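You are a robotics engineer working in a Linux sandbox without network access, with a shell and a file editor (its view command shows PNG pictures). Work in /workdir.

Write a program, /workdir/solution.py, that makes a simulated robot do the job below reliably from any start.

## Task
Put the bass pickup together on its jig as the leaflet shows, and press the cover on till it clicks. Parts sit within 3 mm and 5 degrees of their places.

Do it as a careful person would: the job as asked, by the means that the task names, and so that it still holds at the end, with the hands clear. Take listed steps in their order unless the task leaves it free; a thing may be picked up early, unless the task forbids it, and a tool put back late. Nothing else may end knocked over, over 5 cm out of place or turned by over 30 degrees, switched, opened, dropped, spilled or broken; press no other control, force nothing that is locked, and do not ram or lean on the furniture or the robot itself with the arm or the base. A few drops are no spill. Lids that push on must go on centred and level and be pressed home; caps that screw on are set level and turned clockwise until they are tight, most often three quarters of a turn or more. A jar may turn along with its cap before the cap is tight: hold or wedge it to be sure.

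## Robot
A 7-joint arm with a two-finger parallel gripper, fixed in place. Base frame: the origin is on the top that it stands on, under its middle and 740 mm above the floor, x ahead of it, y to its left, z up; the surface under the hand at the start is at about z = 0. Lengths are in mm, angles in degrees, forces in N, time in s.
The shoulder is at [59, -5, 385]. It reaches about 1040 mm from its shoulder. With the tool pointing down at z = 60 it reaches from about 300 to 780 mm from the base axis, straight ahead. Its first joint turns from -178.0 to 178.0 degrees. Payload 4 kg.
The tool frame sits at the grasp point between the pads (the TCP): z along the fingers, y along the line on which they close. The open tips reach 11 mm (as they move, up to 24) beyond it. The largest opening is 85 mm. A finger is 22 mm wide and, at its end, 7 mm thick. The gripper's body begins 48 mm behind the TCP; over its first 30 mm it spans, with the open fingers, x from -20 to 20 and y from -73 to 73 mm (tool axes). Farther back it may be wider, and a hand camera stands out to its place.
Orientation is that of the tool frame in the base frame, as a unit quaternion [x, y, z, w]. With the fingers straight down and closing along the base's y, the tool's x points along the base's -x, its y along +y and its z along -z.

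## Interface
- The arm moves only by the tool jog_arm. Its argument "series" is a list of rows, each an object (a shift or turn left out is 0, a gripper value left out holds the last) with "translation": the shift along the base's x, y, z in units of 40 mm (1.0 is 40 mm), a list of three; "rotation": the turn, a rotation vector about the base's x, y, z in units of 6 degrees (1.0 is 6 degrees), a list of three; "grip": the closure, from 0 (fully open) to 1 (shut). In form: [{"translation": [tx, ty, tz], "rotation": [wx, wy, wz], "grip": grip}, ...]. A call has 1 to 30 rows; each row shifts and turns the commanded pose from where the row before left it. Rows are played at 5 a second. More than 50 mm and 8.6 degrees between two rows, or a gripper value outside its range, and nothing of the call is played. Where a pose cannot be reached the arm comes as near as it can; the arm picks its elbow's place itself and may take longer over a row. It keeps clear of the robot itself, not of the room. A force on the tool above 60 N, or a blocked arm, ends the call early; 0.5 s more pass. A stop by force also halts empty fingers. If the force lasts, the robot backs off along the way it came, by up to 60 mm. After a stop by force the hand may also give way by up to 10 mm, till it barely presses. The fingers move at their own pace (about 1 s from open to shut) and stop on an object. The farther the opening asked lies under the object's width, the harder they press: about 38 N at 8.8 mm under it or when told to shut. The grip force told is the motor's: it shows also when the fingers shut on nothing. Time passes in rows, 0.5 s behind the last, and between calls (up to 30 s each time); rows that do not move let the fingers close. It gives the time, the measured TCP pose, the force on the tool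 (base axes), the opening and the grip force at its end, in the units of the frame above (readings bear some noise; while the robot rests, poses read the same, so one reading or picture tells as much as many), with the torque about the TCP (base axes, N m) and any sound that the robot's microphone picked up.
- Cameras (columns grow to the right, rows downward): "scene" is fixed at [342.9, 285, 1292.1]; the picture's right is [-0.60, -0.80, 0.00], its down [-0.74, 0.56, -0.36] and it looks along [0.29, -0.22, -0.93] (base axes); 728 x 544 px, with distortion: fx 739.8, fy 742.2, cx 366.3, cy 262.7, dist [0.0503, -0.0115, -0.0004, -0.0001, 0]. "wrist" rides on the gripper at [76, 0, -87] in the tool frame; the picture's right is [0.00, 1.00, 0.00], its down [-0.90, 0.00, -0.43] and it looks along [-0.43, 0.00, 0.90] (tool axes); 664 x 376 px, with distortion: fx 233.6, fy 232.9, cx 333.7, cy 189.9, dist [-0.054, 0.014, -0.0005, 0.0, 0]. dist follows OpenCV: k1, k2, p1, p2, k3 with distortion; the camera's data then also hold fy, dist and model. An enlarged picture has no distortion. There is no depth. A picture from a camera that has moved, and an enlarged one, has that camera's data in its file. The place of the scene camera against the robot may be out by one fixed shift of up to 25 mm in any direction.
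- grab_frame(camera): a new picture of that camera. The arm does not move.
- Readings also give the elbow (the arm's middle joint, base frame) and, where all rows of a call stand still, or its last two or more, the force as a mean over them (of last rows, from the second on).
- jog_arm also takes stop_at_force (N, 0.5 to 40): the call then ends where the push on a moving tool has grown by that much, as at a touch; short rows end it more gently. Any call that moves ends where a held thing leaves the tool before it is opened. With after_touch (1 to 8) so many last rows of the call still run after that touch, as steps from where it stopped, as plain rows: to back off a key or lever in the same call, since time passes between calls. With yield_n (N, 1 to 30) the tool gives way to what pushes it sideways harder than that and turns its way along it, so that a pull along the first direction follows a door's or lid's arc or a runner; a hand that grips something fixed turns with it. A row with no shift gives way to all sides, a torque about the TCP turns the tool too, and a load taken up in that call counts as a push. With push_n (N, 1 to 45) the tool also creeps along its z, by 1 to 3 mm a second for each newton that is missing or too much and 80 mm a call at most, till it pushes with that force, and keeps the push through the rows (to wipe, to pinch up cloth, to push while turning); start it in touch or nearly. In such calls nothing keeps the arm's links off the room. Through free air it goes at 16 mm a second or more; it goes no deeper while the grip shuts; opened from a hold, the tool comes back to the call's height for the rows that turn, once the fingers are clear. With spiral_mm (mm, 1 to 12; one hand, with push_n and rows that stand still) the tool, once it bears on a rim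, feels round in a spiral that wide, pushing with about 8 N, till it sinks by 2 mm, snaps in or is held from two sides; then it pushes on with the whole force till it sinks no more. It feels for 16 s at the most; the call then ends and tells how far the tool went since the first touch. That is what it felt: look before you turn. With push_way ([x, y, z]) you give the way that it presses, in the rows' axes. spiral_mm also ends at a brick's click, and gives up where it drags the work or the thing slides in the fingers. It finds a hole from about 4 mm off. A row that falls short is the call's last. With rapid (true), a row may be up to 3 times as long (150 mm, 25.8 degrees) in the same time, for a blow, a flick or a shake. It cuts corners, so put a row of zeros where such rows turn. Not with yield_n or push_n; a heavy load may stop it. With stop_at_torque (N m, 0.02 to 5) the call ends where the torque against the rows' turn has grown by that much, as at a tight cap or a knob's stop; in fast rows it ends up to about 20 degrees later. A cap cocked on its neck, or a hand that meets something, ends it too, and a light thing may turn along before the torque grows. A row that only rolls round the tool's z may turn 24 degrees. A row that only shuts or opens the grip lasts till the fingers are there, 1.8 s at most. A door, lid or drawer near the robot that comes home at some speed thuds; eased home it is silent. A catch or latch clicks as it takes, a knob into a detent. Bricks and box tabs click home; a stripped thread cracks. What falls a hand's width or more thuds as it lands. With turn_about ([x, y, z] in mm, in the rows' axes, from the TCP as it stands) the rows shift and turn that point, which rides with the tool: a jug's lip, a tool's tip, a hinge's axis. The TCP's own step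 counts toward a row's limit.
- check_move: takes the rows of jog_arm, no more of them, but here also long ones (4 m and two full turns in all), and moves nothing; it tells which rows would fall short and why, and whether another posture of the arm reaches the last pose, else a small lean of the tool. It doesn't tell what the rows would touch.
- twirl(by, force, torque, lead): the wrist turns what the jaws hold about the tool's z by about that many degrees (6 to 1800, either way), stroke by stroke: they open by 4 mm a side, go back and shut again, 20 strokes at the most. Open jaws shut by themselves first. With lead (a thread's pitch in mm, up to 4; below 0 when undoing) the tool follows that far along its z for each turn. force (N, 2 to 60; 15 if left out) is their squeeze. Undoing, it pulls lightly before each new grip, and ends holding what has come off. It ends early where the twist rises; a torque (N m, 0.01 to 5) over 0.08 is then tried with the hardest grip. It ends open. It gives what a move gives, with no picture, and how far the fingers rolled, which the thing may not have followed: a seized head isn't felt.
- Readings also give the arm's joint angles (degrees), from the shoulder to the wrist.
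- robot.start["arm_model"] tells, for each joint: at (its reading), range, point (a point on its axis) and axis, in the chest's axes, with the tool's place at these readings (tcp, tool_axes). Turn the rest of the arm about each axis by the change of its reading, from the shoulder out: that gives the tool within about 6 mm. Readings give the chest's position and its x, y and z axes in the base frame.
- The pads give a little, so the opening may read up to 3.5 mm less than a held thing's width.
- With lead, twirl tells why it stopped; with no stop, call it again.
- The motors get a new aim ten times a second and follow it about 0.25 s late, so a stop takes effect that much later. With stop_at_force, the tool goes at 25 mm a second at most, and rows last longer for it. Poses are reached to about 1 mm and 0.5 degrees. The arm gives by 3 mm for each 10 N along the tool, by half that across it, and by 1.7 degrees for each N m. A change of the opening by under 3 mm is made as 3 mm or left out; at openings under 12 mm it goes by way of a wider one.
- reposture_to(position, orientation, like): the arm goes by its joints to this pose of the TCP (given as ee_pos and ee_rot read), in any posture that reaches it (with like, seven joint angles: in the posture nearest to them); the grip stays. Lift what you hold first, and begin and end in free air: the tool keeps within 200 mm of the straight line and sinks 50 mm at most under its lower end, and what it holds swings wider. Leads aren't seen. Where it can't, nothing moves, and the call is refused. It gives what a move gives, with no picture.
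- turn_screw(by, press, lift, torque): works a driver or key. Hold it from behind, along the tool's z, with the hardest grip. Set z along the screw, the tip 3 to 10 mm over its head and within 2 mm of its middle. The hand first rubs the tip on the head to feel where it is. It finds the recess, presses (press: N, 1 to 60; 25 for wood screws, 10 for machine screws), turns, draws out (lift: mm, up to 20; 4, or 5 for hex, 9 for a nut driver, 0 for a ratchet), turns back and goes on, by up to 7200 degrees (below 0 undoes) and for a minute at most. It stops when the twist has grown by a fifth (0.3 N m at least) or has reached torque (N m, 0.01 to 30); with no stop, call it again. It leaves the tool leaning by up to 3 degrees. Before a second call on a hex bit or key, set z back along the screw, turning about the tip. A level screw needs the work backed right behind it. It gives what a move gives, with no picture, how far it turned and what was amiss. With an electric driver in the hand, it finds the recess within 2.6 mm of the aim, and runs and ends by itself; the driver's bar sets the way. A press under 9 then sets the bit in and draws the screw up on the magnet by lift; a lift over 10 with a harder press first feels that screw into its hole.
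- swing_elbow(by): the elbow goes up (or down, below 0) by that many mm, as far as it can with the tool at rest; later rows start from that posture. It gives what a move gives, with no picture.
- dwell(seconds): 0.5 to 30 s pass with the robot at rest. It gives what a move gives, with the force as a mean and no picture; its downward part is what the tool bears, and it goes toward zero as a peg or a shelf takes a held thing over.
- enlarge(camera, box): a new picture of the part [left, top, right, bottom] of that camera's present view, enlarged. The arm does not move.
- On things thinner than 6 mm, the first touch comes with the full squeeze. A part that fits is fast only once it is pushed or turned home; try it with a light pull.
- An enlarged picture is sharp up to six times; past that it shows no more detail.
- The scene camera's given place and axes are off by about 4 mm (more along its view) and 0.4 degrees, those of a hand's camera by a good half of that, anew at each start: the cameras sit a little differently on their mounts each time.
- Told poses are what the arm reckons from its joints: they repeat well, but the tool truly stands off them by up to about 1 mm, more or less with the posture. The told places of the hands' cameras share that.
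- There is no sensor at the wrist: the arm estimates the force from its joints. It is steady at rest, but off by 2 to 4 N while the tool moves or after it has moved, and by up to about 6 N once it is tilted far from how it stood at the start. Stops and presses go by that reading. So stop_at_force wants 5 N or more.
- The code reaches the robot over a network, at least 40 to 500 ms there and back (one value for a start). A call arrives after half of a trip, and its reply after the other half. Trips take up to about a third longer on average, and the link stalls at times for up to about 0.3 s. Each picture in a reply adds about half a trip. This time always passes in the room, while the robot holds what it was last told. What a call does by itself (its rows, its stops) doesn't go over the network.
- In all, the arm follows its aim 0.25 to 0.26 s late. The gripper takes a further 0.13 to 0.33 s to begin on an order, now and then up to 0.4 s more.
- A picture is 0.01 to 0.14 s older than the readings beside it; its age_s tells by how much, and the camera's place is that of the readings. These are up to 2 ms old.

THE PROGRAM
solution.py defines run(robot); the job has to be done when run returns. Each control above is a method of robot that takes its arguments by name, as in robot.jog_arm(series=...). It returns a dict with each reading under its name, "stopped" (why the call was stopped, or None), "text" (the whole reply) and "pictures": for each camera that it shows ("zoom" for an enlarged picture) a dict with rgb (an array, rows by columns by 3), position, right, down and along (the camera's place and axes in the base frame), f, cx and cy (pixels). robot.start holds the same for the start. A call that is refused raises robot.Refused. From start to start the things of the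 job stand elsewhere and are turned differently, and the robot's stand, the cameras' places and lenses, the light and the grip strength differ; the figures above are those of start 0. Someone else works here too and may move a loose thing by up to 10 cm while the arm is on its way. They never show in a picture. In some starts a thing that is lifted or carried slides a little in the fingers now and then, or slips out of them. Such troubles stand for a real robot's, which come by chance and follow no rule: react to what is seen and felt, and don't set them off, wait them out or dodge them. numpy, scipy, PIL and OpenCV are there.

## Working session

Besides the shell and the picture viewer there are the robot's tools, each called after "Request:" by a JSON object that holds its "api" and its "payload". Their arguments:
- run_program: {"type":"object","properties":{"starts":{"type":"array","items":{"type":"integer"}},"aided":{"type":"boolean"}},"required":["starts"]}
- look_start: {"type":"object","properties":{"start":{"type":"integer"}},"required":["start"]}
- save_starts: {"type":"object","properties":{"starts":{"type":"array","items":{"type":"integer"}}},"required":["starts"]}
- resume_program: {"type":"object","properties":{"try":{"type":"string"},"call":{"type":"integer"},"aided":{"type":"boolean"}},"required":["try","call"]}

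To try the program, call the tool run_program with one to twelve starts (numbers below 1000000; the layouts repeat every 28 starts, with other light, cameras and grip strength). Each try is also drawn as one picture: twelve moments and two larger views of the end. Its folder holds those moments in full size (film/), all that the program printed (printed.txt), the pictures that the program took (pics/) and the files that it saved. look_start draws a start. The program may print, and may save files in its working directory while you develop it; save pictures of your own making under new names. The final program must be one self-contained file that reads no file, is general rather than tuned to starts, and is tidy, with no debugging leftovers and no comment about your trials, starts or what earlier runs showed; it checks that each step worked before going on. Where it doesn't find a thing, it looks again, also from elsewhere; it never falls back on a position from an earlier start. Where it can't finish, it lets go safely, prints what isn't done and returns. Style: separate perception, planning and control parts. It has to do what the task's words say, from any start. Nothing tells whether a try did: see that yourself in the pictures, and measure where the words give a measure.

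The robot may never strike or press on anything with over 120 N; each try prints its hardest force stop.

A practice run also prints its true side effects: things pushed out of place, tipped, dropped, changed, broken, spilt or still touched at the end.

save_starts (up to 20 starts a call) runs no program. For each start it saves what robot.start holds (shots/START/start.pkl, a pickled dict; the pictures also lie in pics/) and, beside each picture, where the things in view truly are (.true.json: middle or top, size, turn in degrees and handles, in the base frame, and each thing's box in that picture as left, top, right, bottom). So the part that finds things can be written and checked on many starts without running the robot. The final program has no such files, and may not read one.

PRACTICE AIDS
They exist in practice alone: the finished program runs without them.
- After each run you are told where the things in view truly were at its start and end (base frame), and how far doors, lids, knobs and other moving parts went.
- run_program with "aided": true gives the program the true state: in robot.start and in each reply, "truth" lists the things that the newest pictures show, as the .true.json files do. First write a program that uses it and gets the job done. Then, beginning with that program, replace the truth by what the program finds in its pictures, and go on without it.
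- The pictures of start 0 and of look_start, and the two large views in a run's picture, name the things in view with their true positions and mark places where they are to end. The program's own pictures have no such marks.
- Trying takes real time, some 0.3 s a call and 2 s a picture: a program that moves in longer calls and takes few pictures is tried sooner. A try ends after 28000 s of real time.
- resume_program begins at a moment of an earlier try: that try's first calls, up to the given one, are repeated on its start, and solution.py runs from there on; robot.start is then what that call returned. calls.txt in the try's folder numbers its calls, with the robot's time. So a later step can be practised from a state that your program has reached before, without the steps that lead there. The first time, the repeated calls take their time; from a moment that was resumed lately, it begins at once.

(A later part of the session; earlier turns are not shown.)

```bash
cd /workdir; cat dev/src/40_eyes.py dev/src/50_planning.py dev/src/60_control.py
```

```text
# ======================================================================================
# Perception: the hand's camera
# ======================================================================================

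class Eyes:
    """Takes pictures with the hand's camera."""

    def __init__(self, robot, arm):
        self.robot, self.arm = robot, arm
        self.lens = View(robot.start["pictures"]["wrist"])
        self.told_mount = self.mount = inverse(arm.tool) @ self.lens.pose

    def _view(self, picture):
        view = View(picture)
        view.tool = pose(self.arm.tool[:3, 3], (view.pose @ inverse(self.told_mount))[:3, :3])
        view.pose = view.tool @ self.mount
        view.hiders = [(view.tool, block) for block in finger_blocks(self.arm.gap)]
        return view

    def calibrate(self):
        """Finds how the camera truly sits on the hand from a picture of the open pads."""
        span = box(14, self.arm.gap / 2 + 12, (-32, 18))
        view = self.close(apply(self.arm.tool, corners(span)))
        view.pose, view.hiders = self.told_mount, []
        pads, fits = pads_shape(self.arm.gap), []
        for shift in itertools.product((0, -3.5, 3.5), repeat=3):
            motion, match = fit_motion([Thing(pads, pose(shift))], [view], (9, 9, 9, 2, 2, 2),
                                       2.5, pivot=view.eye + shift)
            fits.append((match, motion @ pose(shift)))
            if match > 0.9:
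                break
        match, motion = max(fits, key=lambda entry: entry[0])
        self.mount = inverse(motion) @ self.told_mount
        return match

    def wide(self):
        return self._view(self.robot.grab_frame(camera="wrist")["pictures"]["wrist"])

    def _pixels(self, points):
        camera = self.arm.tool @ self.mount
        return self.lens.pixels(apply(inverse(camera), points))

    def faces(self, point):
        """Whether a point is near, well inside the picture and not behind the fingers."""
        local, eye = apply(inverse(self.arm.tool), point[None]), self.mount[:3, 3]
        hidden = any(crosses(block + [[-8.0], [8.0]], local, eye)[0]
                     for block in finger_blocks(self.arm.gap))
        sight = apply(self.arm.tool, eye) - point
        return (not hidden and self.lens.contains(self._pixels(point[None]), 35)[0]
                and np.linalg.norm(sight) < 360 and 12 < np.degrees(np.arccos(unit(sight)[2])) < 45)

    def close(self, points):
        """An enlarged picture of the part of the view that holds the points."""
        pixels, size = self._pixels(points), self.lens.size - 1
        low, high = np.clip(pixels.min(0), 0, size), np.clip(pixels.max(0), 0, size)
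        half = size / 2 * max(((high - low) / size).max(), 1 / 6)
        middle = np.clip((low + high) / 2, half, size - half)
        frame = [int(round(value)) for value in (*(middle - half), *(middle + half))]
        return self._view(self.robot.enlarge(camera="wrist", box=frame)["pictures"]["zoom"])


# ======================================================================================
# Planning: room, reach and paths
# ======================================================================================

SHOULDER = np.array([60.0, 0.0, 385.0])
HAND_LENGTH = 309.5
NEAREST_WRIST, FARTHEST_WRIST = 250.0, 721.0
MOST_TWIST = 140.0
DOWN = np.diag([1.0, -1.0, -1.0])
TABLE = (np.eye(4), box(2000, 2000, (-100, 0)))


def packed(solids):
    """Middles, axes and half sizes of boxes."""
    frames, blocks = (np.array(values) for values in zip(*solids))
    axes = frames[:, :3, :3].transpose(0, 2, 1)
    middles = frames[:, :3, 3] + np.einsum("ni,nij->nj", blocks.mean(1), axes)
    return middles, axes, (blocks[:, 1] - blocks[:, 0]) / 2


def clearance(ours, theirs, enough=40.0):
    """The least room between two sets of boxes, by separating axes; negative if they meet."""
    if not ours or not theirs:
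        return enough
    (middle_a, axes_a, half_a), (middle_b, axes_b, half_b) = packed(ours), packed(theirs)
    apart = middle_a[:, None] - middle_b
    outside = np.maximum(np.abs(np.einsum("abj,bij->abi", apart, axes_b)) - half_b, 0)
    a, b = np.nonzero(np.linalg.norm(outside, axis=2)
                      < np.linalg.norm(half_a, axis=1)[:, None] + enough)
    if not len(a):
        return enough
    crossed = np.cross(axes_a[a][:, :, None], axes_b[b][:, None]).reshape(-1, 9, 3)
    ways = np.concatenate([axes_a[a], axes_b[b], crossed], axis=1)
    usable = np.linalg.norm(ways, axis=2) > 1e-3
    ways = unit(ways)
    room = np.abs(dot(ways, apart[a, b][:, None]))
    for axes, half in ((axes_a[a], half_a[a]), (axes_b[b], half_b[b])):
        room -= dot(np.abs(ways @ axes.transpose(0, 2, 1)), half[:, None])
    return float(min(np.where(usable, room, -np.inf).max(1).min(), enough))


def swept(load, poses):
    """The boxes of a load, given in the tool frame, at each of the tool's poses."""
    return [(tool @ frame, block) for tool in poses for frame, block in load]


def hand_load(gap):
    return [(np.eye(4), block) for block in hand_blocks(gap)]


def polar(tool):
    """A tool pose as radius, bearing, height, twist against the bearing, roll and pitch."""
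    offset, pointing = tool[:3, 3] - SHOULDER, tool[:3, 2]
    swing = unit(np.cross(pointing, -EZ)) * np.degrees(np.arccos(np.clip(-pointing[2], -1, 1)))
    upright = turn(swing) @ tool[:3, :3]
    roll, pitch, _ = turn_vector(upright.T @ tool[:3, :3])
    return np.array([np.hypot(*offset[:2]), heading(offset), tool[2, 3],
                     wrap(heading(upright[:, 0]) - heading(offset)), roll, pitch])


def from_polar(radius, bearing, height, twist=0.0, roll=0.0, pitch=0.0):
    x, y, _ = SHOULDER + turn((0, 0, bearing))[:, 0] * radius
    return pose((x, y, height), turn((0, 0, bearing + twist)) @ DOWN @ turn((roll, pitch, 0)))


def in_reach(tool):
    wrist = apply(tool, -HAND_LENGTH * EZ) - SHOULDER
    return (np.hypot(*wrist[:2]) > NEAREST_WRIST and np.linalg.norm(wrist) < FARTHEST_WRIST
            and abs(polar(tool)[3]) < MOST_TWIST)


def raised(tool, height):
    return shifted(tool, height * EZ)


def raised_clear(tool, load, solids, room=20.0):
    """The pose, as much higher as the load needs to be clear of everything."""
    while clearance(swept(load, [tool]), solids) < room and tool[2, 3] < 420:
        tool = raised(tool, 15.0)
    return tool


def route(start, goal, load, solids, room=14.0):
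    """Poses that lead up, round the base as low as the room allows, and down to the goal."""
    ends = np.array([polar(start), polar(goal)])
    change = np.abs(ends[1] - ends[0])
    steps = int(max(distance(start, goal) / 28, (change[1] + change[3:].max()) / 7)) + 1
    for floor in np.arange(ends[:, 2].min(), 430.0, 10.0):
        ends[:, 2] = np.maximum(ends[:, 2], floor)
        poses = [from_polar(*values) for values in np.linspace(*ends, steps + 1)]
        if clearance(swept(load, poses), solids, room) >= room:
            break
    return poses[:1] + poses + poses[-1:] + [goal]


def viewpoint(point, height):
    """A pose of the tool from which the hand's camera looks down on a point."""
    radius, bearing = polar(pose(point))[:2]
    radius = np.clip(radius + 15, 275, 770)
    return from_polar(radius, bearing, height, pitch=max(radius - 640, 0) / 7)


# ======================================================================================
# Planning: grasps
# ======================================================================================

@dataclass(frozen=True)
class Handling:
    """How a kind of part is held and set in. Heights count from the part's underside."""

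    width: float          # between the pads
    openings: tuple       # to come down with, the best first; the last is also for letting go
    tip_height: float     # of the lowest point of the fingertips
    offsets: tuple        # of the grasp from the part's middle, along its length
    pitches: tuple        # of the hand, about the line on which the pads close
    entry: float          # above its seat, where the part first meets what guides it
    drop: float           # above its seat, where it is let go
    play: tuple           # along and across, within which it goes in


HANDLING = {
    PLATE: Handling(KEEPER_WIDTH, (17.4,), 2.7, (0, -9, 9, -18, 18), (0, 5, -5, 10, -10, 16, -16),
                    PIN_TOP, 0.0, (0.8, 0.8)),
    BAR: Handling(BAR_WIDTH, (22, 16), 3.8, (0, -8, 8), (0, 5, -5, 10, -10, 15, -15, 20, -20, 26, -26),
                  4.0, 0.0, (0.5, 0.3)),
    COIL: Handling(COIL_WIDTH, (52, 44, 39), 3.0, (0, -12, 12, -24, 24),
                   (0, 5, -5, 10, -10, 16, -16), 7.0, 0.0, (0.5, 0.5)),
    POLE: Handling(2 * POLE_RADIUS, (26, 16), 17.5, (0,), (0, 5, -5, 10, -10, 16, -16),
                   COIL_HEIGHT + BAR_HEIGHT, 5.0, (0.5, 0.5)),
    COVER: Handling(COVER_WIDTH, (62, 55, 50), 8.0, (0, -10, 10, -22, 22),
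                    (0, 5, -5, 10, -10, 16, -16), POLE_LENGTH, 0.0, (0.6, 0.6)),
}
APPROACH = 38.0


@dataclass
class Grasp:
    """A way to take a part and to set it in its seat."""

    part: np.ndarray      # the part's pose, turned as the hold needs it
    hold: np.ndarray      # the tool in the part's frame
    opening: float
    end: float            # the turn against its seat with which the part is set in
    cost: float

    @property
    def tool(self):
        return self.part @ self.hold

    def backed_off(self, height):
        return self.part @ raised(self.hold, height)


def hold_of(handling, offset, pitch, roll=0.0):
    tip = handling.tip_height + PAD_HALF_WIDTH * abs(np.sin(np.radians(pitch)))
    tip += handling.width / 2 * abs(np.sin(np.radians(roll)))
    return (pose((offset, 0, tip), DOWN @ turn((roll, pitch, 0)))
            @ pose(-tip_reach(handling.width) * EZ))


def squared(held):
    """A part's pose in the tool frame, once the pads have centred it and lined it up."""
    along = unit(held[:3, 0] * (1, 0, 1))
    across = EY * np.sign(held[1, 1])
    return pose(held[:3, 3] * (1, 0, 1), np.c_[along, across, np.cross(along, across)])


def twist_cost(tool):
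    return (abs(polar(tool)[3]) / 90) ** 3


def grasps(thing, seat, solids):
    """The ways to move a part to its seat that are in reach and have room, the best first."""
    handling, options = HANDLING[thing.shape], []
    turns = range(0, 360, 15) if thing.shape is POLE else (0, 180)
    rolls = (0,) if thing.shape in (PLATE, POLE) else (0, 3, -3, 6, -6)
    for yaw, offset, pitch, roll in itertools.product(turns, handling.offsets, handling.pitches, rolls):
        part, hold = thing.pose @ spin((0, 0, yaw)), hold_of(handling, offset, pitch, roll)
        if not (in_reach(part @ hold) and in_reach(raised(part @ hold, 2 * APPROACH))):
            continue
        square = inverse(squared(inverse(hold)))
        for end in (0, 180):
            placed = seat @ spin((0, 0, end)) @ square
            if in_reach(placed):
                cost = abs(offset) / 12 + abs(pitch) / 6 + abs(roll) + (pitch < 0) * 0.3
                cost += twist_cost(part @ hold) + twist_cost(placed)
                options.append(Grasp(part, hold, 0.0, end, cost))
    chosen = []
    for grasp in sorted(options, key=lambda grasp: grasp.cost):
        if len(chosen) > 3 and grasp.cost > chosen[3].cost:
            break
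        way_in = [grasp.backed_off(height) for height in (0, 12, 25, APPROACH)]
        placed = seat @ spin((0, 0, grasp.end)) @ grasp.hold
        body = [solid for solid in hand_load(handling.width) if solid[1][1, 2] < -20]
        room_at_seat = min(clearance(swept(body, [placed]), solids, 12.0),
                           clearance(swept(hand_load(FULL_OPENING), way_in[-1:]), solids, 12.0))
        for rank, opening in enumerate(handling.openings):
            room = min(clearance(swept(hand_load(opening), way_in), solids, 5.0), room_at_seat)
            if room > 0.5:
                cost = grasp.cost + 0.7 * rank + 0.6 * (5.0 - room) + 0.2 * (12.0 - room_at_seat)
                chosen.append(Grasp(grasp.part, grasp.hold, opening, grasp.end, cost))
        chosen.sort(key=lambda grasp: grasp.cost)
    return chosen


# ======================================================================================
# Control
# ======================================================================================

class Trouble(Exception):
    """A step did not go as planned."""


class Arm:
    """Moves the tool through poses. It keeps its own account of the commanded pose, since the
    motors reach that only to about a millimetre."""

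    def __init__(self, robot):
        self.robot = robot
        self.closure = 0.0
        self._note(robot.start)
        self.aim = self.tool

    def _note(self, reply):
        self.reply = reply
        self.tool = pose(reply["ee_pos"], Rotation.from_quat(reply["ee_rot"]).as_matrix())
        self.gap = float(reply["finger_gap"])

    def _anchor(self, reply):
        self._note(reply)
        self.aim = self.tool

    def _rows(self, poses, step, swing=8.0):
        rows, last = [], self.aim
        for frame in poses:
            shift = frame[:3, 3] - last[:3, 3]
            vector = turn_vector(frame[:3, :3] @ last[:3, :3].T)
            count = int(max(np.linalg.norm(shift) / step, np.linalg.norm(vector) / swing)) + 1
            rows += [{"translation": (shift / count / 40).tolist(),
                      "rotation": (vector / count / 6).tolist(), "grip": self.closure}] * count
            last = frame
        return rows

    def can_reach(self, poses):
        rows = self._rows(poses, 1000.0, 90.0)
        return "every row is in reach" in self.robot.check_move(series=rows[:30])["text"]

    def _play(self, poses, step, **options):
        """Plays the way through the poses; tells whether it ran to its end."""
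        rows = self._rows(poses + poses[-1:], step)
        for first in range(0, len(rows), 30):
            self._note(self.robot.jog_arm(series=rows[first:first + 30], **options))
            if self.reply["stopped"] or "out of reach" in self.reply["text"]:
                self.aim = self.tool
                return False
        self.aim = poses[-1]
        if distance(self.aim, self.tool) > 2.5 or angle_between(self.aim, self.tool) > 1.5:
            self.aim = self.tool
        return True

    def move(self, poses, step=36.0):
        if not self._play(list(poses), step):
            raise Trouble(f"the arm was stopped on its way ({self.reply['stopped'] or 'reach'})")

    def feel(self, goal, way, step=2.0):
        """Goes slowly along a way till level with the goal or till a touch; gives what is left."""
        def left():
            return float((goal[:3, 3] - self.tool[:3, 3]) @ way)

        self._play([shifted(self.aim, left() * way)], step, stop_at_force=8.0)
        return left()

    def press(self, force, seconds, way, **options):
        """Pushes along a way with a set force; tells whether something clicked."""
        self._anchor(self.robot.jog_arm(series=[{"grip": self.closure}] * int(5 * seconds),
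                                        push_n=force, push_way=list(map(float, way)), **options))
        return self.heard_click

    @property
    def heard_click(self):
        return "click" in self.reply["text"].lower()

    def home_in(self, goal, axes, play):
        """Tries a few aims round the goal and keeps the one that the tool ends nearest to."""
        tries, aim = [], goal
        for _ in range(4):
            self.move([aim])
            error = (self.tool[:3, 3] - goal[:3, 3]) @ axes[:, :2]
            tries.append((np.abs(error / play).max(), aim))
            if tries[-1][0] < 1.0:
                return
            aim = shifted(aim, -0.9 * axes[:, :2] @ error)
        self.move([min(tries, key=lambda entry: entry[0])[1]])

    def open_to(self, gap):
        self.closure = float(np.clip(1 - gap / FULL_OPENING, 0, 1))
        for _ in range(2):
            self._note(self.robot.jog_arm(series=[{"grip": self.closure}]))

    def shut(self):
        self.open_to(0.0)

    def unwind(self, goal):
        """Goes to a pose in free air in the plain posture: elbow up, wrist untwisted."""
        _, bearing, _, twist, _, _ = polar(goal)
        self._anchor(self.robot.reposture_to(
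            position=goal[:3, 3].tolist(), like=[bearing, 15, 0, 95, 0, 70, twist],
            orientation=Rotation.from_matrix(goal[:3, :3]).as_quat().tolist()))

    def raise_elbow(self):
        if abs(self.reply["joint angles"][2]) > 35:
            self._anchor(self.robot.swing_elbow(by=300))
```

```bash
cd /workdir; cat dev/src/70_bench.py dev/src/80_job.py; cat dev/wrap.py dev/rp.py dev/show.py dev/sol_wrap.py
```

```text
# ======================================================================================
# The job: what lies where
# ======================================================================================

PARTS = {PLATE: 1, COIL: 1, COVER: 1, BAR: 2, POLE: 4}
HIGH = 390.0
STANDING = (4, 4, 0.4, 0.1, 0.1, 0.1)
IN_PLAY = (0.3, 0.3, 0.02, 0.01, 0.01, 0.3)


class Bench:
    """Keeps track of the things on the table, and takes the hand among them."""

    def __init__(self, arm, eyes):
        self.arm, self.eyes = arm, eyes
        self.built = []      # the jig and what has been put on it, in order
        self.fixtures = []   # the leaflet and the holders
        self.loose = []      # parts still to be fetched

    @property
    def jig(self):
        return self.built[0]

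    @property
    def things(self):
        return self.built + self.fixtures + self.loose

    def solids(self, without=None):
        return solids_of(thing for thing in self.things if thing is not without) + [TABLE]

    def go(self, goal, carried=()):
        load = hand_load(self.arm.gap) + list(carried)
        self.arm.raise_elbow()
        self.arm.move(route(self.arm.aim, goal, load, self.solids()))

    def go_over(self, goal):
        self.go(raised_clear(goal, hand_load(self.arm.gap), self.solids()))

    def explore(self):
        self.arm.move([raised(self.arm.aim, max(HIGH - self.arm.aim[2, 3], 0))])
        bearing = polar(self.arm.aim)[1]
        self.arm.unwind(from_polar(450, bearing, HIGH))
        self.go(from_polar(480, 0.6 * bearing, HIGH, pitch=10))
        self.eyes.calibrate()
        self._find_jig(0.6 * bearing)
        self._find_leaflet()
        self.survey()

    def _find_jig(self, bearing):
        for radius, swing in itertools.product((480, 600), (0, -45, 45, -90, 90)):
            self.go(from_polar(radius, bearing + swing, HIGH, pitch=10))
            view = self.eyes.wide()
            self.built = find_things(TopView([view], view.eye, 560, cell=3.0), [view], JIG, 1)
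            if self.built:
                return
        raise Trouble("the jig was not found")

    def _find_leaflet(self):
        radius, bearing = polar(self.jig.pose)[:2]
        views = []
        for shift in (-40, 60, -160):
            self.go(from_polar(min(radius + shift, 620), bearing, HIGH, pitch=10))
            views.append(self.eyes.wide())
            self.fixtures = find_leaflet(TopView(views, self.jig.middle, 520, cell=3.0), views)
            if self.fixtures:
                return
        raise Trouble("the leaflet was not found, so the arm can't keep clear of it")

    def missing(self, shape):
        return PARTS[shape] - sum(thing.shape is shape for thing in self.things)

    def survey(self):
        """Looks over the whole work area, and again from its sides while a part is missing."""
        bearing = polar(self.jig.pose)[1]
        self.loose, views = [], []
        for swing in (0, -22, 22):
            stations = [viewpoint(from_polar(radius, bearing + swing, 0)[:3, 3], 230)
                        for radius in (260, 410, 560, 710)]
            if distance(self.arm.aim, stations[0]) > distance(self.arm.aim, stations[-1]):
                stations.reverse()
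            for station in stations:
                self.go_over(station)
                views.append(self.eyes.wide())
            self._find_parts(views, from_polar(540, bearing, 0)[:3, 3])
            if not any(self.missing(shape) for shape in PARTS):
                return

    def _find_parts(self, views, centre):
        top = TopView(views, centre, 440)
        if len(self.built) == 1:
            self.built = [fit(self.jig, views_of(self.jig, views), LYING_FLAT, 5.0)]
        for shape in (REST, BLOCK):
            if not any(thing.shape is shape for thing in self.fixtures):
                self.fixtures += find_things(top, views, shape, 1, self.things)
        for shape in (PLATE, COIL, COVER, BAR):
            if self.missing(shape):
                self.loose += find_things(top, views, shape, self.missing(shape), self.things)
        for spot in bright_spots(views, centre, 420, self.things)[:10]:
            if self.missing(POLE) and not overlaps(spot, self.things):
                if not self.eyes.faces(spot.middle):
                    self.go_over(viewpoint(spot.middle, 170))
                pole = fit(spot, [self.eyes.close(spot.bounds(12))], STANDING, 4.0)
                if pole.match > 0.4:
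                    self.loose.append(pole)

    def look_again(self, part):
        """Measures a loose part from close by; gives None if it is no longer there."""
        views, others = [self.eyes.close(part.bounds(10))], self.solids(without=part)
        if part.shape is POLE:
            seen = fit(part, views, STANDING, 4.0, hiders=others)
        else:
            seen = fit(Thing(part.shape, levelled(part.pose)), views, LYING_FLAT, 4.0, hiders=others)
            if seen.match < 0.9 or tilt_of(part.pose) > 1:
                leaning = best_fit([part, seen], views, LYING_ANYHOW, 4.0, 0.9, hiders=others)
                seen = leaning if leaning.match > seen.match + 0.04 else seen
        return seen if seen.match > GOOD_MATCH else None

    def measure_work(self, views, base, hiders):
        """Moves the jig and all that is on it to where close views show them, and then the
        part `base` by the little play that it has."""
        motion, match = fit_motion(self.built, views, (2, 2, 1.5, 0.3, 0.3, 0.5), 3.0, hiders=hiders)
        if match < 0.4:
            return
        for thing in self.built:
            thing.pose = motion @ thing.pose
        if base is not self.jig:
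            others = solids_of(thing for thing in self.built if thing is not base)
            motion, match = fit_motion([base], views, IN_PLAY, 1.0, hiders=hiders + others)
            if match > GOOD_MATCH:
                for thing in self.built[self.built.index(base):]:
                    thing.pose = motion @ thing.pose


# ======================================================================================
# The job: the steps of the leaflet
# ======================================================================================

@dataclass(frozen=True)
class Step:
    """A part and its place on something that is already built."""

    title: str
    shape: Shape
    base: Shape
    place: tuple


STEPS = [
    Step("base plate on the jig", PLATE, JIG, (0, 0, JIG_TOP)),
    Step("first ferrite bar", BAR, PLATE, (0, -POCKET_OFFSET, PLATE_THICKNESS)),
    Step("second ferrite bar", BAR, PLATE, (0, POCKET_OFFSET, PLATE_THICKNESS)),
    Step("coil on its posts", COIL, PLATE, (0, 0, PLATE_THICKNESS + BAR_HEIGHT)),
    *[Step(f"pole piece {number}", POLE, COIL, (x, 0, -BAR_HEIGHT))
      for number, x in enumerate(POLE_PLACES, 1)],
    Step("cover pressed on", COVER, COIL, (0, 0, -BAR_HEIGHT)),
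]
IN_HAND = (0.6, 0.3, 0.6, 0.4, 1.0, 0.4)


class Job:
    def __init__(self, robot):
        self.arm = Arm(robot)
        self.eyes = Eyes(robot, self.arm)
        self.bench = Bench(self.arm, self.eyes)
        self.held = None     # the part in the hand, with its pose in the tool frame
        self.to_do = list(STEPS)

    def base(self, step):
        return next(thing for thing in self.bench.built if thing.shape is step.base)

    def seat(self, step):
        return self.base(step).pose @ pose(step.place)

    def assemble(self):
        self.bench.explore()
        while self.to_do:
            self.install(self.to_do[0])
            self.to_do.pop(0)
        self.arm.move([raised(self.arm.aim, 120)])

    def install(self, step):
        grasp = self.fetch(step)
        self.set_in(step, grasp.end)
        self.let_go()
        if not self.check(step, grasp.end):
            raise Trouble("not seated")

    def choose(self, step):
        options = [(grasp, part) for part in self.bench.loose if part.shape is step.shape
                   for grasp in grasps(part, self.seat(step), self.bench.solids(without=part))[:4]]
        for grasp, part in sorted(options, key=lambda option: option[0].cost):
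            way = route(self.arm.aim, grasp.backed_off(APPROACH), hand_load(FULL_OPENING),
                        self.bench.solids())
            if self.arm.can_reach(way[1:-3:max(len(way) // 8, 1)] + way[-2:] + [grasp.tool]):
                return grasp, part
        raise Trouble(f"no way to take a {step.shape.name}")

    def fetch(self, step):
        arm, bench, width = self.arm, self.bench, HANDLING[step.shape].width
        for _ in range(4):
            arm.raise_elbow()
            grasp, part = self.choose(step)
            bench.go(grasp.backed_off(APPROACH))
            seen = bench.look_again(part)
            if seen is None:
                bench.survey()
                continue
            motion = seen.pose @ inverse(part.pose)
            moved = distance(seen.pose, part.pose) > 4 or angle_between(seen.pose, part.pose) > 4
            part.pose, grasp.part = seen.pose, motion @ grasp.part
            if not moved:
                break
        else:
            raise Trouble(f"the {step.shape.name} could not be found")
        arm.open_to(grasp.opening)
        arm.home_in(grasp.backed_off(APPROACH - 12), grasp.part[:3, :3], (1.0, 0.7))
        if arm.feel(grasp.tool, -grasp.part[:3, 2], step=4.0) > 2.5:
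            raise Trouble("the fingers met something on their way down")
        arm.shut()
        if not width - 4 < arm.gap < width + 2:
            raise Trouble(f"the fingers did not close on the {step.shape.name}")
        self.held = Thing(step.shape, squared(inverse(arm.tool) @ grasp.part))
        bench.loose.remove(part)
        arm.move([raised(arm.aim, 20)], step=12.0)
        return grasp

    def look_at_hold(self, step):
        """Measures the part in the hand and the work under it in the same pictures."""
        part = Thing(step.shape, self.arm.tool @ self.held.pose)
        both = np.vstack([part.bounds(8), Thing(step.shape, self.seat(step)).bounds(8)])
        near = both[apply(inverse(self.arm.tool), both)[:, 0] > 0]
        near = np.vstack([near + 14 * self.arm.tool[:3, 0], near - 18 * self.arm.tool[:3, 0]])
        views = [self.eyes.close(both), self.eyes.close(near)]
        tool = views[0].tool
        part = fit(Thing(step.shape, tool @ self.held.pose), views, IN_HAND, 3.0, tool[:3, :3])
        if part.shape is not POLE:
            self.held = Thing(part.shape, inverse(tool) @ part.pose, part.match)
        self.bench.measure_work(views, self.base(step), part.solids)

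    def set_in(self, step, end):
        arm, handling = self.arm, HANDLING[step.shape]

        def tool_at(height):
            return self.seat(step) @ flat_pose(0, 0, height, end) @ inverse(self.held.pose)

        self.bench.go(tool_at(handling.entry + 6), self.held.solids)
        for _ in range(3):
            self.look_at_hold(step)
            arm.home_in(tool_at(handling.entry + 3), self.seat(step)[:3, :3], handling.play)
            left = arm.feel(tool_at(handling.drop - 0.7), -EZ)
            if step.shape is COVER and left < 7:
                arm.press(30, 3, -EZ)
                return
            if left < 2.4:
                return
            arm.move([raised(arm.aim, tool_at(handling.entry + 6)[2, 3] - arm.tool[2, 3])], step=10.0)
        raise Trouble(f"the {step.shape.name} does not go in")

    def let_go(self):
        self.arm.open_to(HANDLING[self.held.shape].openings[-1])
        self.held = None
        self.arm.move([raised(self.arm.aim, 35)], step=12.0)
        self.arm.open_to(FULL_OPENING)

    def check(self, step, end):
        part = Thing(step.shape, self.seat(step))
        views = [self.eyes.close(part.bounds(14))]
        self.bench.measure_work(views, self.base(step), part.solids)
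        seat, hiders = self.seat(step), solids_of(self.bench.built)
        spread = (0.3, 0.3, 4, 0.1, 0.1, 0.1) if step.shape is POLE else (2, 2, 2, 2, 2, 2)
        part = fit(Thing(step.shape, seat), views, spread, 3.0, seat[:3, :3], hiders)
        seated = fit(Thing(step.shape, seat), views, IN_PLAY, 1.5, seat[:3, :3], hiders)
        self.bench.built.append(seated)
        return distance(part.pose, seat) < 2 and angle_between(part.pose, seat) < 3


def run(robot):
    job = Job(robot)
    job.assemble()
"""Development wrapper: records all calls, logs fits and errors against the truth."""
import sys,pickle,time,traceback,os
sys.path.insert(0,'/workdir/dev')
import numpy as np, sol
from sol import *
np.set_printoptions(suppress=True,precision=2,linewidth=220)
N={'pickup base plate':PLATE,'ferrite bar':BAR,'pole piece':POLE,'wound coil':COIL,'pickup cover':COVER,'drilled block':BLOCK,'parts rest':REST,'leaflet':LEAFLET}
class Rec:
    def __init__(s,robot):
        s.r=robot; s.start=robot.start; s.Refused=robot.Refused; s.calls=[]; s.truth=robot.start.get('truth'); s.f=open('log.txt','w'); s.clock=0
    def __getattr__(s,name):
        def call(**k):
            try: r=getattr(s.r,name)(**k)
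            except s.Refused as e:
                s.calls.append((name,k,e.args)); s.log('REFUSED',name,e); raise
            s.calls.append((name,k,r)); s.clock=r.get('clock',s.clock)
            if r.get('truth'): s.truth=r['truth']
            t=r.get('text','')
            if name not in('check_move','swing_elbow') and (r.get('stopped') or 'out of reach' in t or any(w in t.lower() for w in('click','thud','crack','sound'))): s.log('EVENT',name,{a:b for a,b in k.items() if a!='series'},'|',str(r.get('stopped'))[:60],'|',' ; '.join(l for l in t.split('\n') if l.split(':')[0] not in r or l.split(':')[0] in('ee_pos','finger_gap','sound'))[:300])
            return r
        return call
    def log(s,*a): print('%3d %5.0f'%(len(s.calls),s.clock),*a,file=s.f,flush=True)
    def save(s): pickle.dump((s.start,s.calls),open('rec.pkl','wb'))
def desc(t,truth=None):
    o='%s %s yaw %.1f tilt %.1f m%.2f'%(t.shape.name,t.pose[:3,3].round(1),yaw_of(t.pose),tilt_of(t.pose),t.match)
    c=[k for k in truth or [] if N.get(k['name']) is t.shape and t.shape is not LEAFLET]
    if c:
        k=min(c,key=lambda k:np.linalg.norm(t.middle[:2]-k['centre'][:2]))
        o+=' | err %s y%.1f t%d foot %s'%((t.middle-k['centre']).round(1),wrap(yaw_of(t.pose)-k['yaw'],180),k['tilt'],k['foot_top_z'])
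    return o
def trace(rec,owner,name,fmt):
    f=getattr(owner,name)
    f=getattr(f,'orig',f)
    def g(*a,**k):
        try: r=f(*a,**k)
        except Trouble as e:
            rec.log(name,'TROUBLE',e); raise
        m=fmt(r,*a,**k)
        if m: rec.log(name,m)
        return r
    g.orig=f
    setattr(owner,name,g)
def tpose(k,shape):
    return flat_pose(k['centre'][0],k['centre'][1],k['foot_top_z'][0],k['yaw'])
def rel(p): return '%s r%s'%(p[:3,3].round(2),turn_vector(p[:3,:3]).round(1))
def instrument(rec):
    J=lambda: rec.job
    trace(rec,Eyes,'calibrate',lambda r,e: 'match %.2f %s'%(r,rel(inverse(e.told_mount)@e.mount))+(np.save('mount.npy',e.mount) or ''))
    trace(rec,Bench,'survey',lambda r,b,*a,**k: ' '.join('%s(%d,%d,%d t%d m%.2f)'%(t.shape.name[:4],*t.pose[:3,3],tilt_of(t.pose),t.match) for t in b.things))
    trace(rec,Bench,'look_again',lambda r,b,p,*a: 'GONE' if r is None else desc(r,rec.truth)+' moved %.1f'%distance(r.pose,p.pose))
    trace(rec,Job,'choose',lambda r,j,s,*a: '%s cost %.1f open %d polar %s hold %s'%(s.title,r[0].cost,r[0].opening,polar(r[0].tool).round(),r[0].hold[:3,3].round(1)))
    trace(rec,Arm,'shut',lambda r,a: 'gap %.1f force %s'%(a.gap,a.reply['finger_force']))
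    trace(rec,Arm,'feel',lambda r,a,g,*x,**k: '%.1f off %s F %s gap %.1f'%(r,(a.tool[:3,3]-g[:3,3]).round(1),a.reply['wrist_force'],a.gap))
    trace(rec,Arm,'press',lambda r,a,*x,**k: '%s z %.1f F %s'%(r,a.tool[2,3],a.reply['wrist_force']))
    trace(rec,Arm,'home_in',lambda r,a,g,ax,p: 'err %s'%((a.tool[:3,3]-g[:3,3])@ax).round(2))
    def ff(r,things,views,*a,**k):
        if len(views)<=3 and views[0].focal>240 and hasattr(views[0],'tool') and things[0].shape.name!='pads':
            rec.fits.append((len(rec.calls),[(t.shape.name,r[0]@t.pose) for t in things],k.get('hiders',a[3] if len(a)>3 else ())))
            c=things[0].middle; ax=a[2] if len(a)>2 else np.eye(3)
            return '%s m%.2f d%s r%s'%(things[-1].shape.name[-5:]+'*%d'%len(things),r[1],((apply(r[0],c)-c)@ax).round(2),(turn_vector(r[0][:3,:3])@ax).round(1))
    rec.fits=[]
    trace(rec,sol,'fit_motion',ff)
    trace(rec,Job,'install',lambda r,j,s: 'DONE '+s.title+' '+' '.join('%s%s'%(k['name'].split()[-1][:3],k['foot_top_z']) for k in rec.truth or [] if np.hypot(*(j.bench.jig.pose[:2,3]-k['centre'][:2]))<45))
    def inhand(r,j,s):
        c=[k for k in rec.truth or [] if N.get(k['name']) is s.shape]
        m=Thing(s.shape,j.arm.tool@j.held.pose)
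        if c:
            k=min(c,key=lambda k:np.linalg.norm(m.middle[:2]-k['centre'][:2]))
            return 'held %s truth: dxy %s foot %.1f vs %s tilt %d'%(rel(j.held.pose@spin((180,0,0))),((m.middle-k['centre'])@j.arm.tool[:3,:3])[:2].round(1),m.bounds()[:,2].min(),k['foot_top_z'],k['tilt'])
    trace(rec,Job,'look_at_hold',inhand)
def main(robot):
    rec=Rec(robot); instrument(rec)
    try: sol.run(rec)
    except Exception: rec.log(traceback.format_exc()[-700:]); print('CRASH')
    rec.save(); pickle.dump(rec.fits,open('fits.pkl','wb'))
import sys,pickle,glob,time; sys.path.insert(0,'/workdir/dev')
import build
from wrap import *
from mont import mont,lab
def load(run):
    d=glob.glob(f'/workdir/runs/{run}*')[0]
    st,calls=pickle.load(open(d+'/rec.pkl','rb'))
    class A: pass
    a=A(); r=A(); r.start=st; a.tool=pose(st['ee_pos'],Rotation.from_quat(st['ee_rot']).as_matrix()); a.gap=85.2
    eyes=Eyes(r,a); V={}
    if os.path.exists(d+'/mount.npy'): eyes.mount=np.load(d+'/mount.npy')
    for i,(n,k,r) in enumerate(calls,1):
        if not isinstance(r,dict): continue
        if n in('grab_frame','enlarge'):
            v=eyes._view(list(r['pictures'].values())[0]); v.gap=a.gap; v.kind=n; v.truth=r.get('truth'); v.eyes=eyes; V[i]=v
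        elif 'ee_pos' in r: a.tool=pose(r['ee_pos'],Rotation.from_quat(r['ee_rot']).as_matrix()); a.gap=r['finger_gap']
    T=list({(t['name'],tuple(t['centre'])):t for c in calls if isinstance(c[2],dict) for t in c[2].get('truth',[])}.values())
    return V,T,calls
def draw(v,things,hiders=(),text='',scale=1):
    im=cv2.resize(np.clip(v.rgb,0,255).astype(np.uint8),None,fx=scale,fy=scale,interpolation=cv2.INTER_CUBIC)
    for t in things:
        e=find_edges(v,[t],0.7,list(hiders)+solids_of(o for o in things if o is not t))
        if not e: continue
        good=e.found&(np.abs(e.misfit())<0.22+0.55*e.grain)
        for p,g in zip((v.pixels(v.local(e.points))+.5)*scale-.5,good): cv2.circle(im,(int(p[0]*16),int(p[1]*16)),14,(0,255,0) if g else (255,0,255),-1,cv2.LINE_AA,4)
    return lab(im,text)
import sys; sys.path.insert(0,'/workdir/dev')
from rp import *
run=sys.argv[1]; V,T,calls=load(run); F=pickle.load(open(glob.glob(f'/workdir/runs/{run}*')[0]+'/fits.pkl','rb'))
SH={s.name:s for s in(JIG,PLATE,BAR,COIL,POLE,COVER,REST,BLOCK)}
ims=[]
for a in sys.argv[2:]:
    i=int(a.rstrip('r')); v=V[i]; v.rgb=(np.clip(v.rgb,0,255)/255)**.7*255
    last={}
    for c,th,h in F:
        if c==i and not a.endswith('r'): last[(len(th),th[0][0])]=th
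    ims.append(draw(v,[Thing(SH[n],p) for th in last.values() for n,p in th],text=a))
mont(ims,'/workdir/v/a.png',cols=min(3,len(ims)) if len(ims)!=4 else 2)
import sys; sys.path.insert(0,'/workdir/dev')
import wrap
def run(robot): wrap.main(robot)
```

```bash
cd /workdir; for r in 010_start0 010_start6 010_start1; do echo == $r; cut -c1-260 runs/$r/log.txt; done; cat dev/mont.py dev/build.py
```

```text
== 010_start0
  4    12 calibrate match 0.99 [ 1.02 -0.18 -0.61] r[-0.3 -0.2  0.3]
 18    42 fit_motion piece*1 m0.82 d[ 0.02 -0.2  -0.01] r[-0.  0. -0.]
 19    42 fit_motion piece*1 m0.95 d[-0.25 -1.18  0.02] r[0. 0. 0.]
 21    46 fit_motion piece*1 m0.80 d[-0.1  -0.41 -0.01] r[ 0.  0. -0.]
 23    49 fit_motion piece*1 m0.85 d[ 0.26 -0.6  -0.01] r[0. 0. 0.]
 23    49 survey jig(644,-88,0 t0 m0.97) leaf(658,-236,0 t62 m0.90) part(806,54,0 t0 m0.80) dril(463,75,0 t0 m0.87) base(704,115,3 t11 m0.85) coil(567,40,0 t0 m0.74) cove(383,-135,0 t0 m0.96) ferr(807,109,12 t1 m0.94) ferr(806,69,11 t5 m0.92) pole(539,-164,0 t
 24    49 choose base plate on the jig cost 0.9 open 17 polar [652.  10.  31.  42. -11.  -0.] hold [ 0.   0.  27.2]
 26    52 fit_motion plate*1 m0.52 d[-0.04 -0.62  0.2 ] r[-0. -0. -0.]
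 26    52 fit_motion plate*1 m0.93 d[ 0.74 -0.58  0.49] r[-0.9 -1.2 -0.3]
 26    52 look_again base plate [705.8 114.9   4.5] yaw 52.1 tilt 12.5 m0.93 | err [ 1.3 -0.7 -4.6] y0.1 t12 foot [0.0, 25.0] moved 1.1
 29    56 home_in err [ 0.13  0.47 -0.51]
 30    58 feel -0.2 off [-0.3 -0.8 -0.1] F [-0.5, -2.2, 1.3] gap 16.7
 32    61 shut gap 12.9 force 38.1
 36    65 fit_motion plate*1 m0.85 d[-0.27 -0.03  0.03] r[ 0.   0.8 -0.1]
 36    65 fit_motion jig*1 m0.95 d[ 0.14 -0.79 -0.43] r[-0.   0.1 -0. ]
 36    65 look_at_hold held [ 0.53 -0.03 26.88] r[ 0.   0.6 -0.1] truth: dxy [-0.4  0. ] foot 32.1 vs [32.0, 51.0] tilt 1
 37    67 home_in err [-0.66 -0.79 -1.16]
 38    69 feel 1.5 off [ 0.3 -0.5  1.5] F [-1.3, -2.3, 3.1] gap 12.9
 44    76 fit_motion jig*1 m1.00 d[-0.47  0.08 -0.03] r[ 0.   0.1 -0. ]
 44    76 fit_motion plate*1 m0.87 d[ 0.94 -0.57  1.02] r[-0.1 -0.5  0.2]
 44    76 fit_motion plate*1 m0.73 d[ 0.15 -0.35 -0.  ] r[-0.  -0.   0.3]
 44    76 install DONE base plate on the jig pla[20.0, 37.0]
 45    76 choose first ferrite bar cost 2.7 open 22 polar [760.   8.  42.  -7.   1.   8.] hold [ 3.7  0.  29.8]
 47    80 fit_motion e bar*1 m0.96 d[-0.18 -1.91  0.69] r[ 0.   0.  -1.9]
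 47    80 fit_motion e bar*1 m0.77 d[ 0.54 -1.83  0.43] r[-1.1  2.3 -1.7]
 47    80 fit_motion e bar*1 m0.51 d[1.23 0.02 0.72] r[-0.3  2.5  0.2]
 47    80 look_again ferrite bar [807.  107.2  12.8] yaw -0.8 tilt 0.0 m0.96 | err [-1.   0.2 -1.2] y0.2 t0 foot [14.0, 22.0] moved 2.0
 50    84 home_in err [-0.09 -0.65 -0.38]
 51    86 feel -0.8 off [-0.2 -0.5 -0.8] F [-1.9, -3.4, 1.5] gap 21.7
 53    88 shut gap 9.9 force 37.3
 57    93 fit_motion e bar*1 m0.96 d[ 0.39  0.39 -0.32] r[ 0.1 -0.3 -0.1]
 57    93 fit_motion plate*2 m0.88 d[ 0.49 -0.22 -0.21] r[ 0.1  0.1 -0.3]
 57    93 fit_motion plate*1 m0.88 d[ 0.    0.02 -0.  ] r[-0.   0.  -0.1]
 57    93 look_at_hold held [-8.26  0.39 27.75] r[  0.1 -10.4  -0.1] truth: dxy [-0.6  0.8] foot 30.6 vs [31.0, 39.0] tilt 0
 61    98 home_in err [-0.48 -0.19 -1.09]
 62   100 feel 2.0 off [ 0.3 -0.5  2. ] F [-2.6, -2.7, 3.5] gap 9.9
 68   106 fit_motion plate*2 m0.83 d[0.04 0.06 0.25] r[-0.1 -0.   0.1]
 68   106 fit_motion plate*1 m0.95 d[0.01 0.23 0.  ] r[ 0. -0.  0.]
 68   106 fit_motion e bar*1 m0.94 d[ 0.9  -0.54  1.46] r[ 0.1 -1.1  0.1]
 68   106 fit_motion e bar*1 m0.78 d[ 0.27 -0.37 -0.  ] r[ 0. -0. -0.]
 68   106 install DONE first ferrite bar pla[20.0, 37.0] bar[22.0, 30.0]
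 69   106 choose second ferrite bar cost 3.8 open 22 polar [740.   5.  42.  -3.  -3.   5.] hold [-12.3   0.   29.8]
 71   110 fit_motion e bar*1 m1.00 d[ 0.05 -2.1   1.07] r[ 0.   0.  -2.8]
 71   110 fit_motion e bar*1 m0.65 d[ 0.78 -2.23  1.97] r[ 3.  -2.3 -3.3]
 71   110 fit_motion e bar*1 m0.58 d[1.31 0.11 1.65] r[0.4 0.8 0.1]
 71   110 look_again ferrite bar [806.4  67.1  12.4] yaw -0.8 tilt 0.0 m1.00 | err [-1.6  0.1 -1.6] y0.2 t0 foot [14.0, 22.0] moved 2.4
 72   110 choose second ferrite bar cost 2.3 open 22 polar [753.   5.  42.  -6.   0.  10.] hold [ 3.7  0.  29.8]
 74   112 fit_motion e bar*1 m0.94 d[ 0.06 -0.05  0.59] r[0. 0. 0.]
 74   112 look_again ferrite bar [806.5  67.   13. ] yaw -0.8 tilt 0.0 m0.94 | err [-1.5  0.  -1. ] y0.2 t0 foot [14.0, 22.0] moved 0.6
 79   118 home_in err [-0.23  0.15 -0.33]
 80   120 feel -0.7 off [-0.1 -0.4 -0.7] F [-2.2, -2.7, 1.4] gap 22.0
 82   123 shut gap 9.9 force 37.8
 86   127 fit_motion e bar*1 m0.89 d[ 0.43  0.14 -0.45] r[ 0.1 -0.2 -0.3]
 86   127 fit_motion e bar*3 m0.86 d[0.41 0.14 0.1 ] r[ 0.  -0.1  0.2]
 86   127 fit_motion plate*1 m0.95 d[-0.11  0.07  0.  ] r[-0. -0. -0.]
 86   127 look_at_hold held [-8.16  0.14 27.7 ] r[  0.  -10.1  -0.3] truth: dxy [-1.2 -0.4] foot 31.4 vs [32.0, 40.0] tilt 0
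 91   133 home_in err [ 0.67 -0.03 -1.07]
 92   134 EVENT jog_arm {'stop_at_force': 8.0} | stopped in row 5: the force on the tool changed by as much a | ee_pos: [648.9, -77.8, 52.1] ; finger_gap: 9.9
 92   134 feel 2.2 off [ 0.9 -0.1  2.2] F [-0.6, -0.4, 3.2] gap 9.9
 98   141 fit_motion e bar*3 m0.87 d[ 0.1  -0.18 -0.11] r[ 0.  -0.  -0.1]
 98   141 fit_motion plate*1 m0.97 d[0.01 0.02 0.  ] r[-0.  -0.  -0.1]
 98   141 fit_motion e bar*1 m0.77 d[ 0.77 -0.4   0.64] r[-0.1 -1.7  0.4]
 98   141 fit_motion e bar*1 m0.76 d[ 0.5  -0.09 -0.  ] r[ 0.  -0.  -0.1]
 98   141 install DONE second ferrite bar pla[20.0, 37.0] bar[22.0, 32.0] bar[22.0, 30.0]
 99   141 choose coil on its posts cost 0.5 open 52 polar [509.   5.  27.  73.   0.  -0.] hold [ 0.   0.  26.5]
101   146 fit_motion coil*1 m0.90 d[ 0.86 -0.46  0.12] r[-0.  0. -0.]
101   146 fit_motion coil*1 m0.90 d[ 0.78 -0.44  0.09] r[ 0.2  1.  -0. ]
101   146 fit_motion coil*1 m0.90 d[-0.08 -0.03 -0.09] r[ 0.1  0.8 -0. ]
101   146 look_again coil [568.7  39.7   0.6] yaw 77.5 tilt 0.0 m0.90 | err [-0.3 -0.3  0.4] y0.5 t0 foot [0.0, 14.0] moved 1.0
104   150 home_in err [-0.33 -0.16 -0.11]
105   152 feel 0.9 off [0.6 0.  0.9] F [-1.6, -1.7, 0.8] gap 52.4
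107   154 shut gap 31.9 force 37.8
109   156 EVENT jog_arm {} | stopped in row 1: the held thing left the tool; the commande | ee_pos: [569.4, 39.1, 53.7] ; finger_gap: 0.0
109   156 install TROUBLE the arm was stopped on its way (stopped in row 1: the held thing left the tool; the commanded pose is now the measured one)
109   156   self.set_in(step, grasp.end)
    ~~~~~~~~~~~^^^^^^^^^^^^^^^^^
  File "/workdir/dev/sol.py", line 1417, in set_in
    self.bench.go(tool_at(handling.entry + 6), self.held.solids)
    ~~~~~~~~~~~~~^^^^^^^^^^^^^^^^^^^^^^^^^^^^^^^^^^^^^^^^^^^^^^^
  File "/workdir/dev/sol.py", line 1205, in go
    self.arm.move(route(self.arm.aim, goal, load, self.solids()))
    ~~~~~~~~~~~~~^^^^^^^^^^^^^^^^^^^^^^^^^^^^^^^^^^^^^^^^^^^^^^^^
  File "/workdir/dev/sol.py", line 1120, in move
    raise Trouble(f"the arm was stopped on its way ({self.reply['stopped'] or 'reach'})")
sol.Trouble: the arm was stopped on its way (stopped in row 1: the held thing left the tool; the commanded pose is now the measured one)

== 010_start6
  4    12 calibrate match 1.00 [-0.05 -2.59 -4.14] r[ 0.2 -0.2 -0. ]
 18    42 fit_motion piece*1 m0.83 d[-0.37 -0.37  0.01] r[0. 0. 0.]
 19    42 fit_motion piece*1 m0.95 d[-0.51 -0.54  0.01] r[ 0. -0. -0.]
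 21    45 fit_motion piece*1 m0.82 d[-0.76 -0.2   0.  ] r[ 0.  0. -0.]
 23    48 fit_motion piece*1 m0.83 d[-1.23 -1.3   0.02] r[0. 0. 0.]
 23    48 survey jig(646,-89,0 t0 m0.96) leaf(684,-207,0 t62 m0.93) part(840,17,0 t0 m0.74) dril(466,76,0 t0 m0.86) base(728,36,5 t7 m0.90) coil(635,27,0 t0 m0.79) cove(426,-64,0 t0 m0.95) ferr(841,71,13 t0 m1.00) ferr(840,31,14 t0 m0.92) pole(516,-10,0 t0 m0.
 24    48 choose base plate on the jig cost 0.0 open 17 polar [667.   3.  32. -30.   6.   4.] hold [ 0.   0.  27.2]
 26    54 fit_motion plate*1 m0.72 d[ 2.07 -2.49 -0.37] r[-0.  -0.   1.1]
 26    54 fit_motion plate*1 m0.85 d[-0.63 -1.25  0.91] r[-4.2  2.  -0.1]
 26    54 fit_motion plate*1 m0.85 d[-3.03  1.1   1.18] r[-1.  -4.5 -0.7]
 26    54 look_again base plate [728.3  34.8   6.1] yaw 153.3 tilt 4.8 m0.85 | err [ 1.  -0.1 -3.9] y0.3 t4 foot [0.0, 27.0] moved 1.9
 27    54 choose base plate on the jig cost 0.0 open 17 polar [667.   3.  33. -30.   1.   5.] hold [ 0.   0.  27.2]
 29    56 fit_motion plate*1 m0.53 d[ 1.29  0.03 -0.68] r[-0.  -0.   0.2]
 29    56 fit_motion plate*1 m0.80 d[ 0.18  0.4  -0.24] r[-0.8  0.7 -0.1]
 29    56 fit_motion plate*1 m0.79 d[-1.36  0.43  0.38] r[-2.  -3.8 -0.2]
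 29    56 look_again base plate [728.4  35.2   5.9] yaw 153.3 tilt 4.3 m0.80 | err [ 1.2  0.3 -4.1] y0.3 t4 foot [0.0, 27.0] moved 0.4
 33    61 home_in err [-0.04  0.45 -0.45]
 34    64 feel 0.6 off [-0.1  0.   0.6] F [0.1, -0.3, 1.7] gap 16.7
 36    66 shut gap 0.0 force 34.1
 36    66 install TROUBLE the fingers did not close on the base plate
 36    66 Traceback (most recent call last):
  File "/workdir/dev/wrap.py", line 73, in main
    try: sol.run(rec)
         ~~~~~~~^^^^^
  File "/workdir/dev/sol.py", line 1450, in run
    job.assemble()
    ~~~~~~~~~~~~^^
  File "/workdir/dev/sol.py", line 1348, in assemble
    self.install(self.to_do[0])
    ~~~~~~~~~~~~^^^^^^^^^^^^^^^
  File "/workdir/dev/wrap.py", line 35, in g
    try: r=f(*a,**k)
           ~^^^^^^^^
  File "/workdir/dev/sol.py", line 1353, in install
    grasp = self.fetch(step)
  File "/workdir/dev/sol.py", line 1392, in fetch
    raise Trouble(f"the fingers did not close on the {step.shape.name}")
sol.Trouble: the fingers did not close on the base plate

== 010_start1
  4    12 calibrate match 0.99 [-0.41  1.46 -1.01] r[-0.1 -0.1 -0.1]
 20    46 fit_motion piece*1 m0.86 d[-0.02 -1.09  0.01] r[ 0.  0. -0.]
 21    46 fit_motion piece*1 m0.85 d[-0.69 -1.82  0.03] r[-0.  0.  0.]
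 23    49 fit_motion piece*1 m0.75 d[-0.94 -1.03  0.01] r[0. 0. 0.]
 25    52 fit_motion piece*1 m0.75 d[-1.09 -0.45  0.01] r[ 0.  0. -0.]
 25    52 survey jig(495,-138,0 t0 m0.89) leaf(489,-304,0 t62 m0.71) part(677,-64,0 t0 m0.85) dril(314,25,0 t0 m0.63) base(687,-174,9 t8 m0.89) coil(447,60,0 t0 m0.84) cove(243,-189,0 t0 m0.84) ferr(648,-18,14 t4 m0.83) ferr(669,-52,13 t0 m0.81) pole(414,-12,0
 26    52 choose base plate on the jig cost 0.4 open 17 polar [654. -16.  37. -64.  -1.  -8.] hold [ 0.   0.  27.2]
 28    57 fit_motion plate*1 m0.61 d[ 0.16 -2.31  0.06] r[0.  0.  0.2]
 28    57 fit_motion plate*1 m0.99 d[-0.2  -0.77  0.61] r[ 0.9 -1.6 -0.3]
 28    57 look_again base plate [ 687.7 -175.2   10.6] yaw 99.6 tilt 8.6 m0.99 | err [-0.3  0.4 -4.4] y0.6 t9 foot [0.0, 36.0] moved 1.0
 31    61 home_in err [ 0.45 -0.    0.08]
 32    63 feel -0.6 off [ 0.2 -0.1 -0.6] F [-1.7, -1.4, 1.8] gap 17.6
 34    65 shut gap 13.2 force 41.9
 35    67 EVENT jog_arm {} | stopped in row 3: the held thing left the tool; the commande | ee_pos: [688.3, -179.5, 57.1] ; finger_gap: 0.0
 35    67 install TROUBLE the arm was stopped on its way (stopped in row 3: the held thing left the tool; the commanded pose is now the measured one)
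 35    67 e "/workdir/dev/sol.py", line 1348, in assemble
    self.install(self.to_do[0])
    ~~~~~~~~~~~~^^^^^^^^^^^^^^^
  File "/workdir/dev/wrap.py", line 35, in g
    try: r=f(*a,**k)
           ~^^^^^^^^
  File "/workdir/dev/sol.py", line 1353, in install
    grasp = self.fetch(step)
  File "/workdir/dev/sol.py", line 1395, in fetch
    arm.move([raised(arm.aim, 20)], step=12.0)
    ~~~~~~~~^^^^^^^^^^^^^^^^^^^^^^^^^^^^^^^^^^
  File "/workdir/dev/sol.py", line 1120, in move
    raise Trouble(f"the arm was stopped on its way ({self.reply['stopped'] or 'reach'})")
sol.Trouble: the arm was stopped on its way (stopped in row 3: the held thing left the tool; the commanded pose is now the measured one)

import cv2,numpy as np,pickle,sys
def mont(ims,out,cols=3,size=(664,377)):
    ims=[cv2.resize(i,size,interpolation=cv2.INTER_AREA) if (i.shape[1],i.shape[0])!=size else i for i in ims]
    while len(ims)%cols: ims.append(np.zeros_like(ims[0]))
    cv2.imwrite(out,np.vstack([np.hstack(ims[i:i+cols]) for i in range(0,len(ims),cols)]))
def lab(im,t):
    im=np.ascontiguousarray(im[:,:,::-1]).copy(); cv2.putText(im,str(t),(5,18),0,.6,(0,255,255),1); return im
if __name__=='__main__':
    L=pickle.load(open(sys.argv[1],'rb')); tags=sys.argv[3:]
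    mont([lab(l[3]['rgb'],l[0]) for t in tags for l in L if l[0]==t],sys.argv[2])
import glob
src=''.join(open(f).read() for f in sorted(glob.glob('/workdir/dev/src/*.py')))
open('/workdir/dev/sol.py','w').write(src)
```

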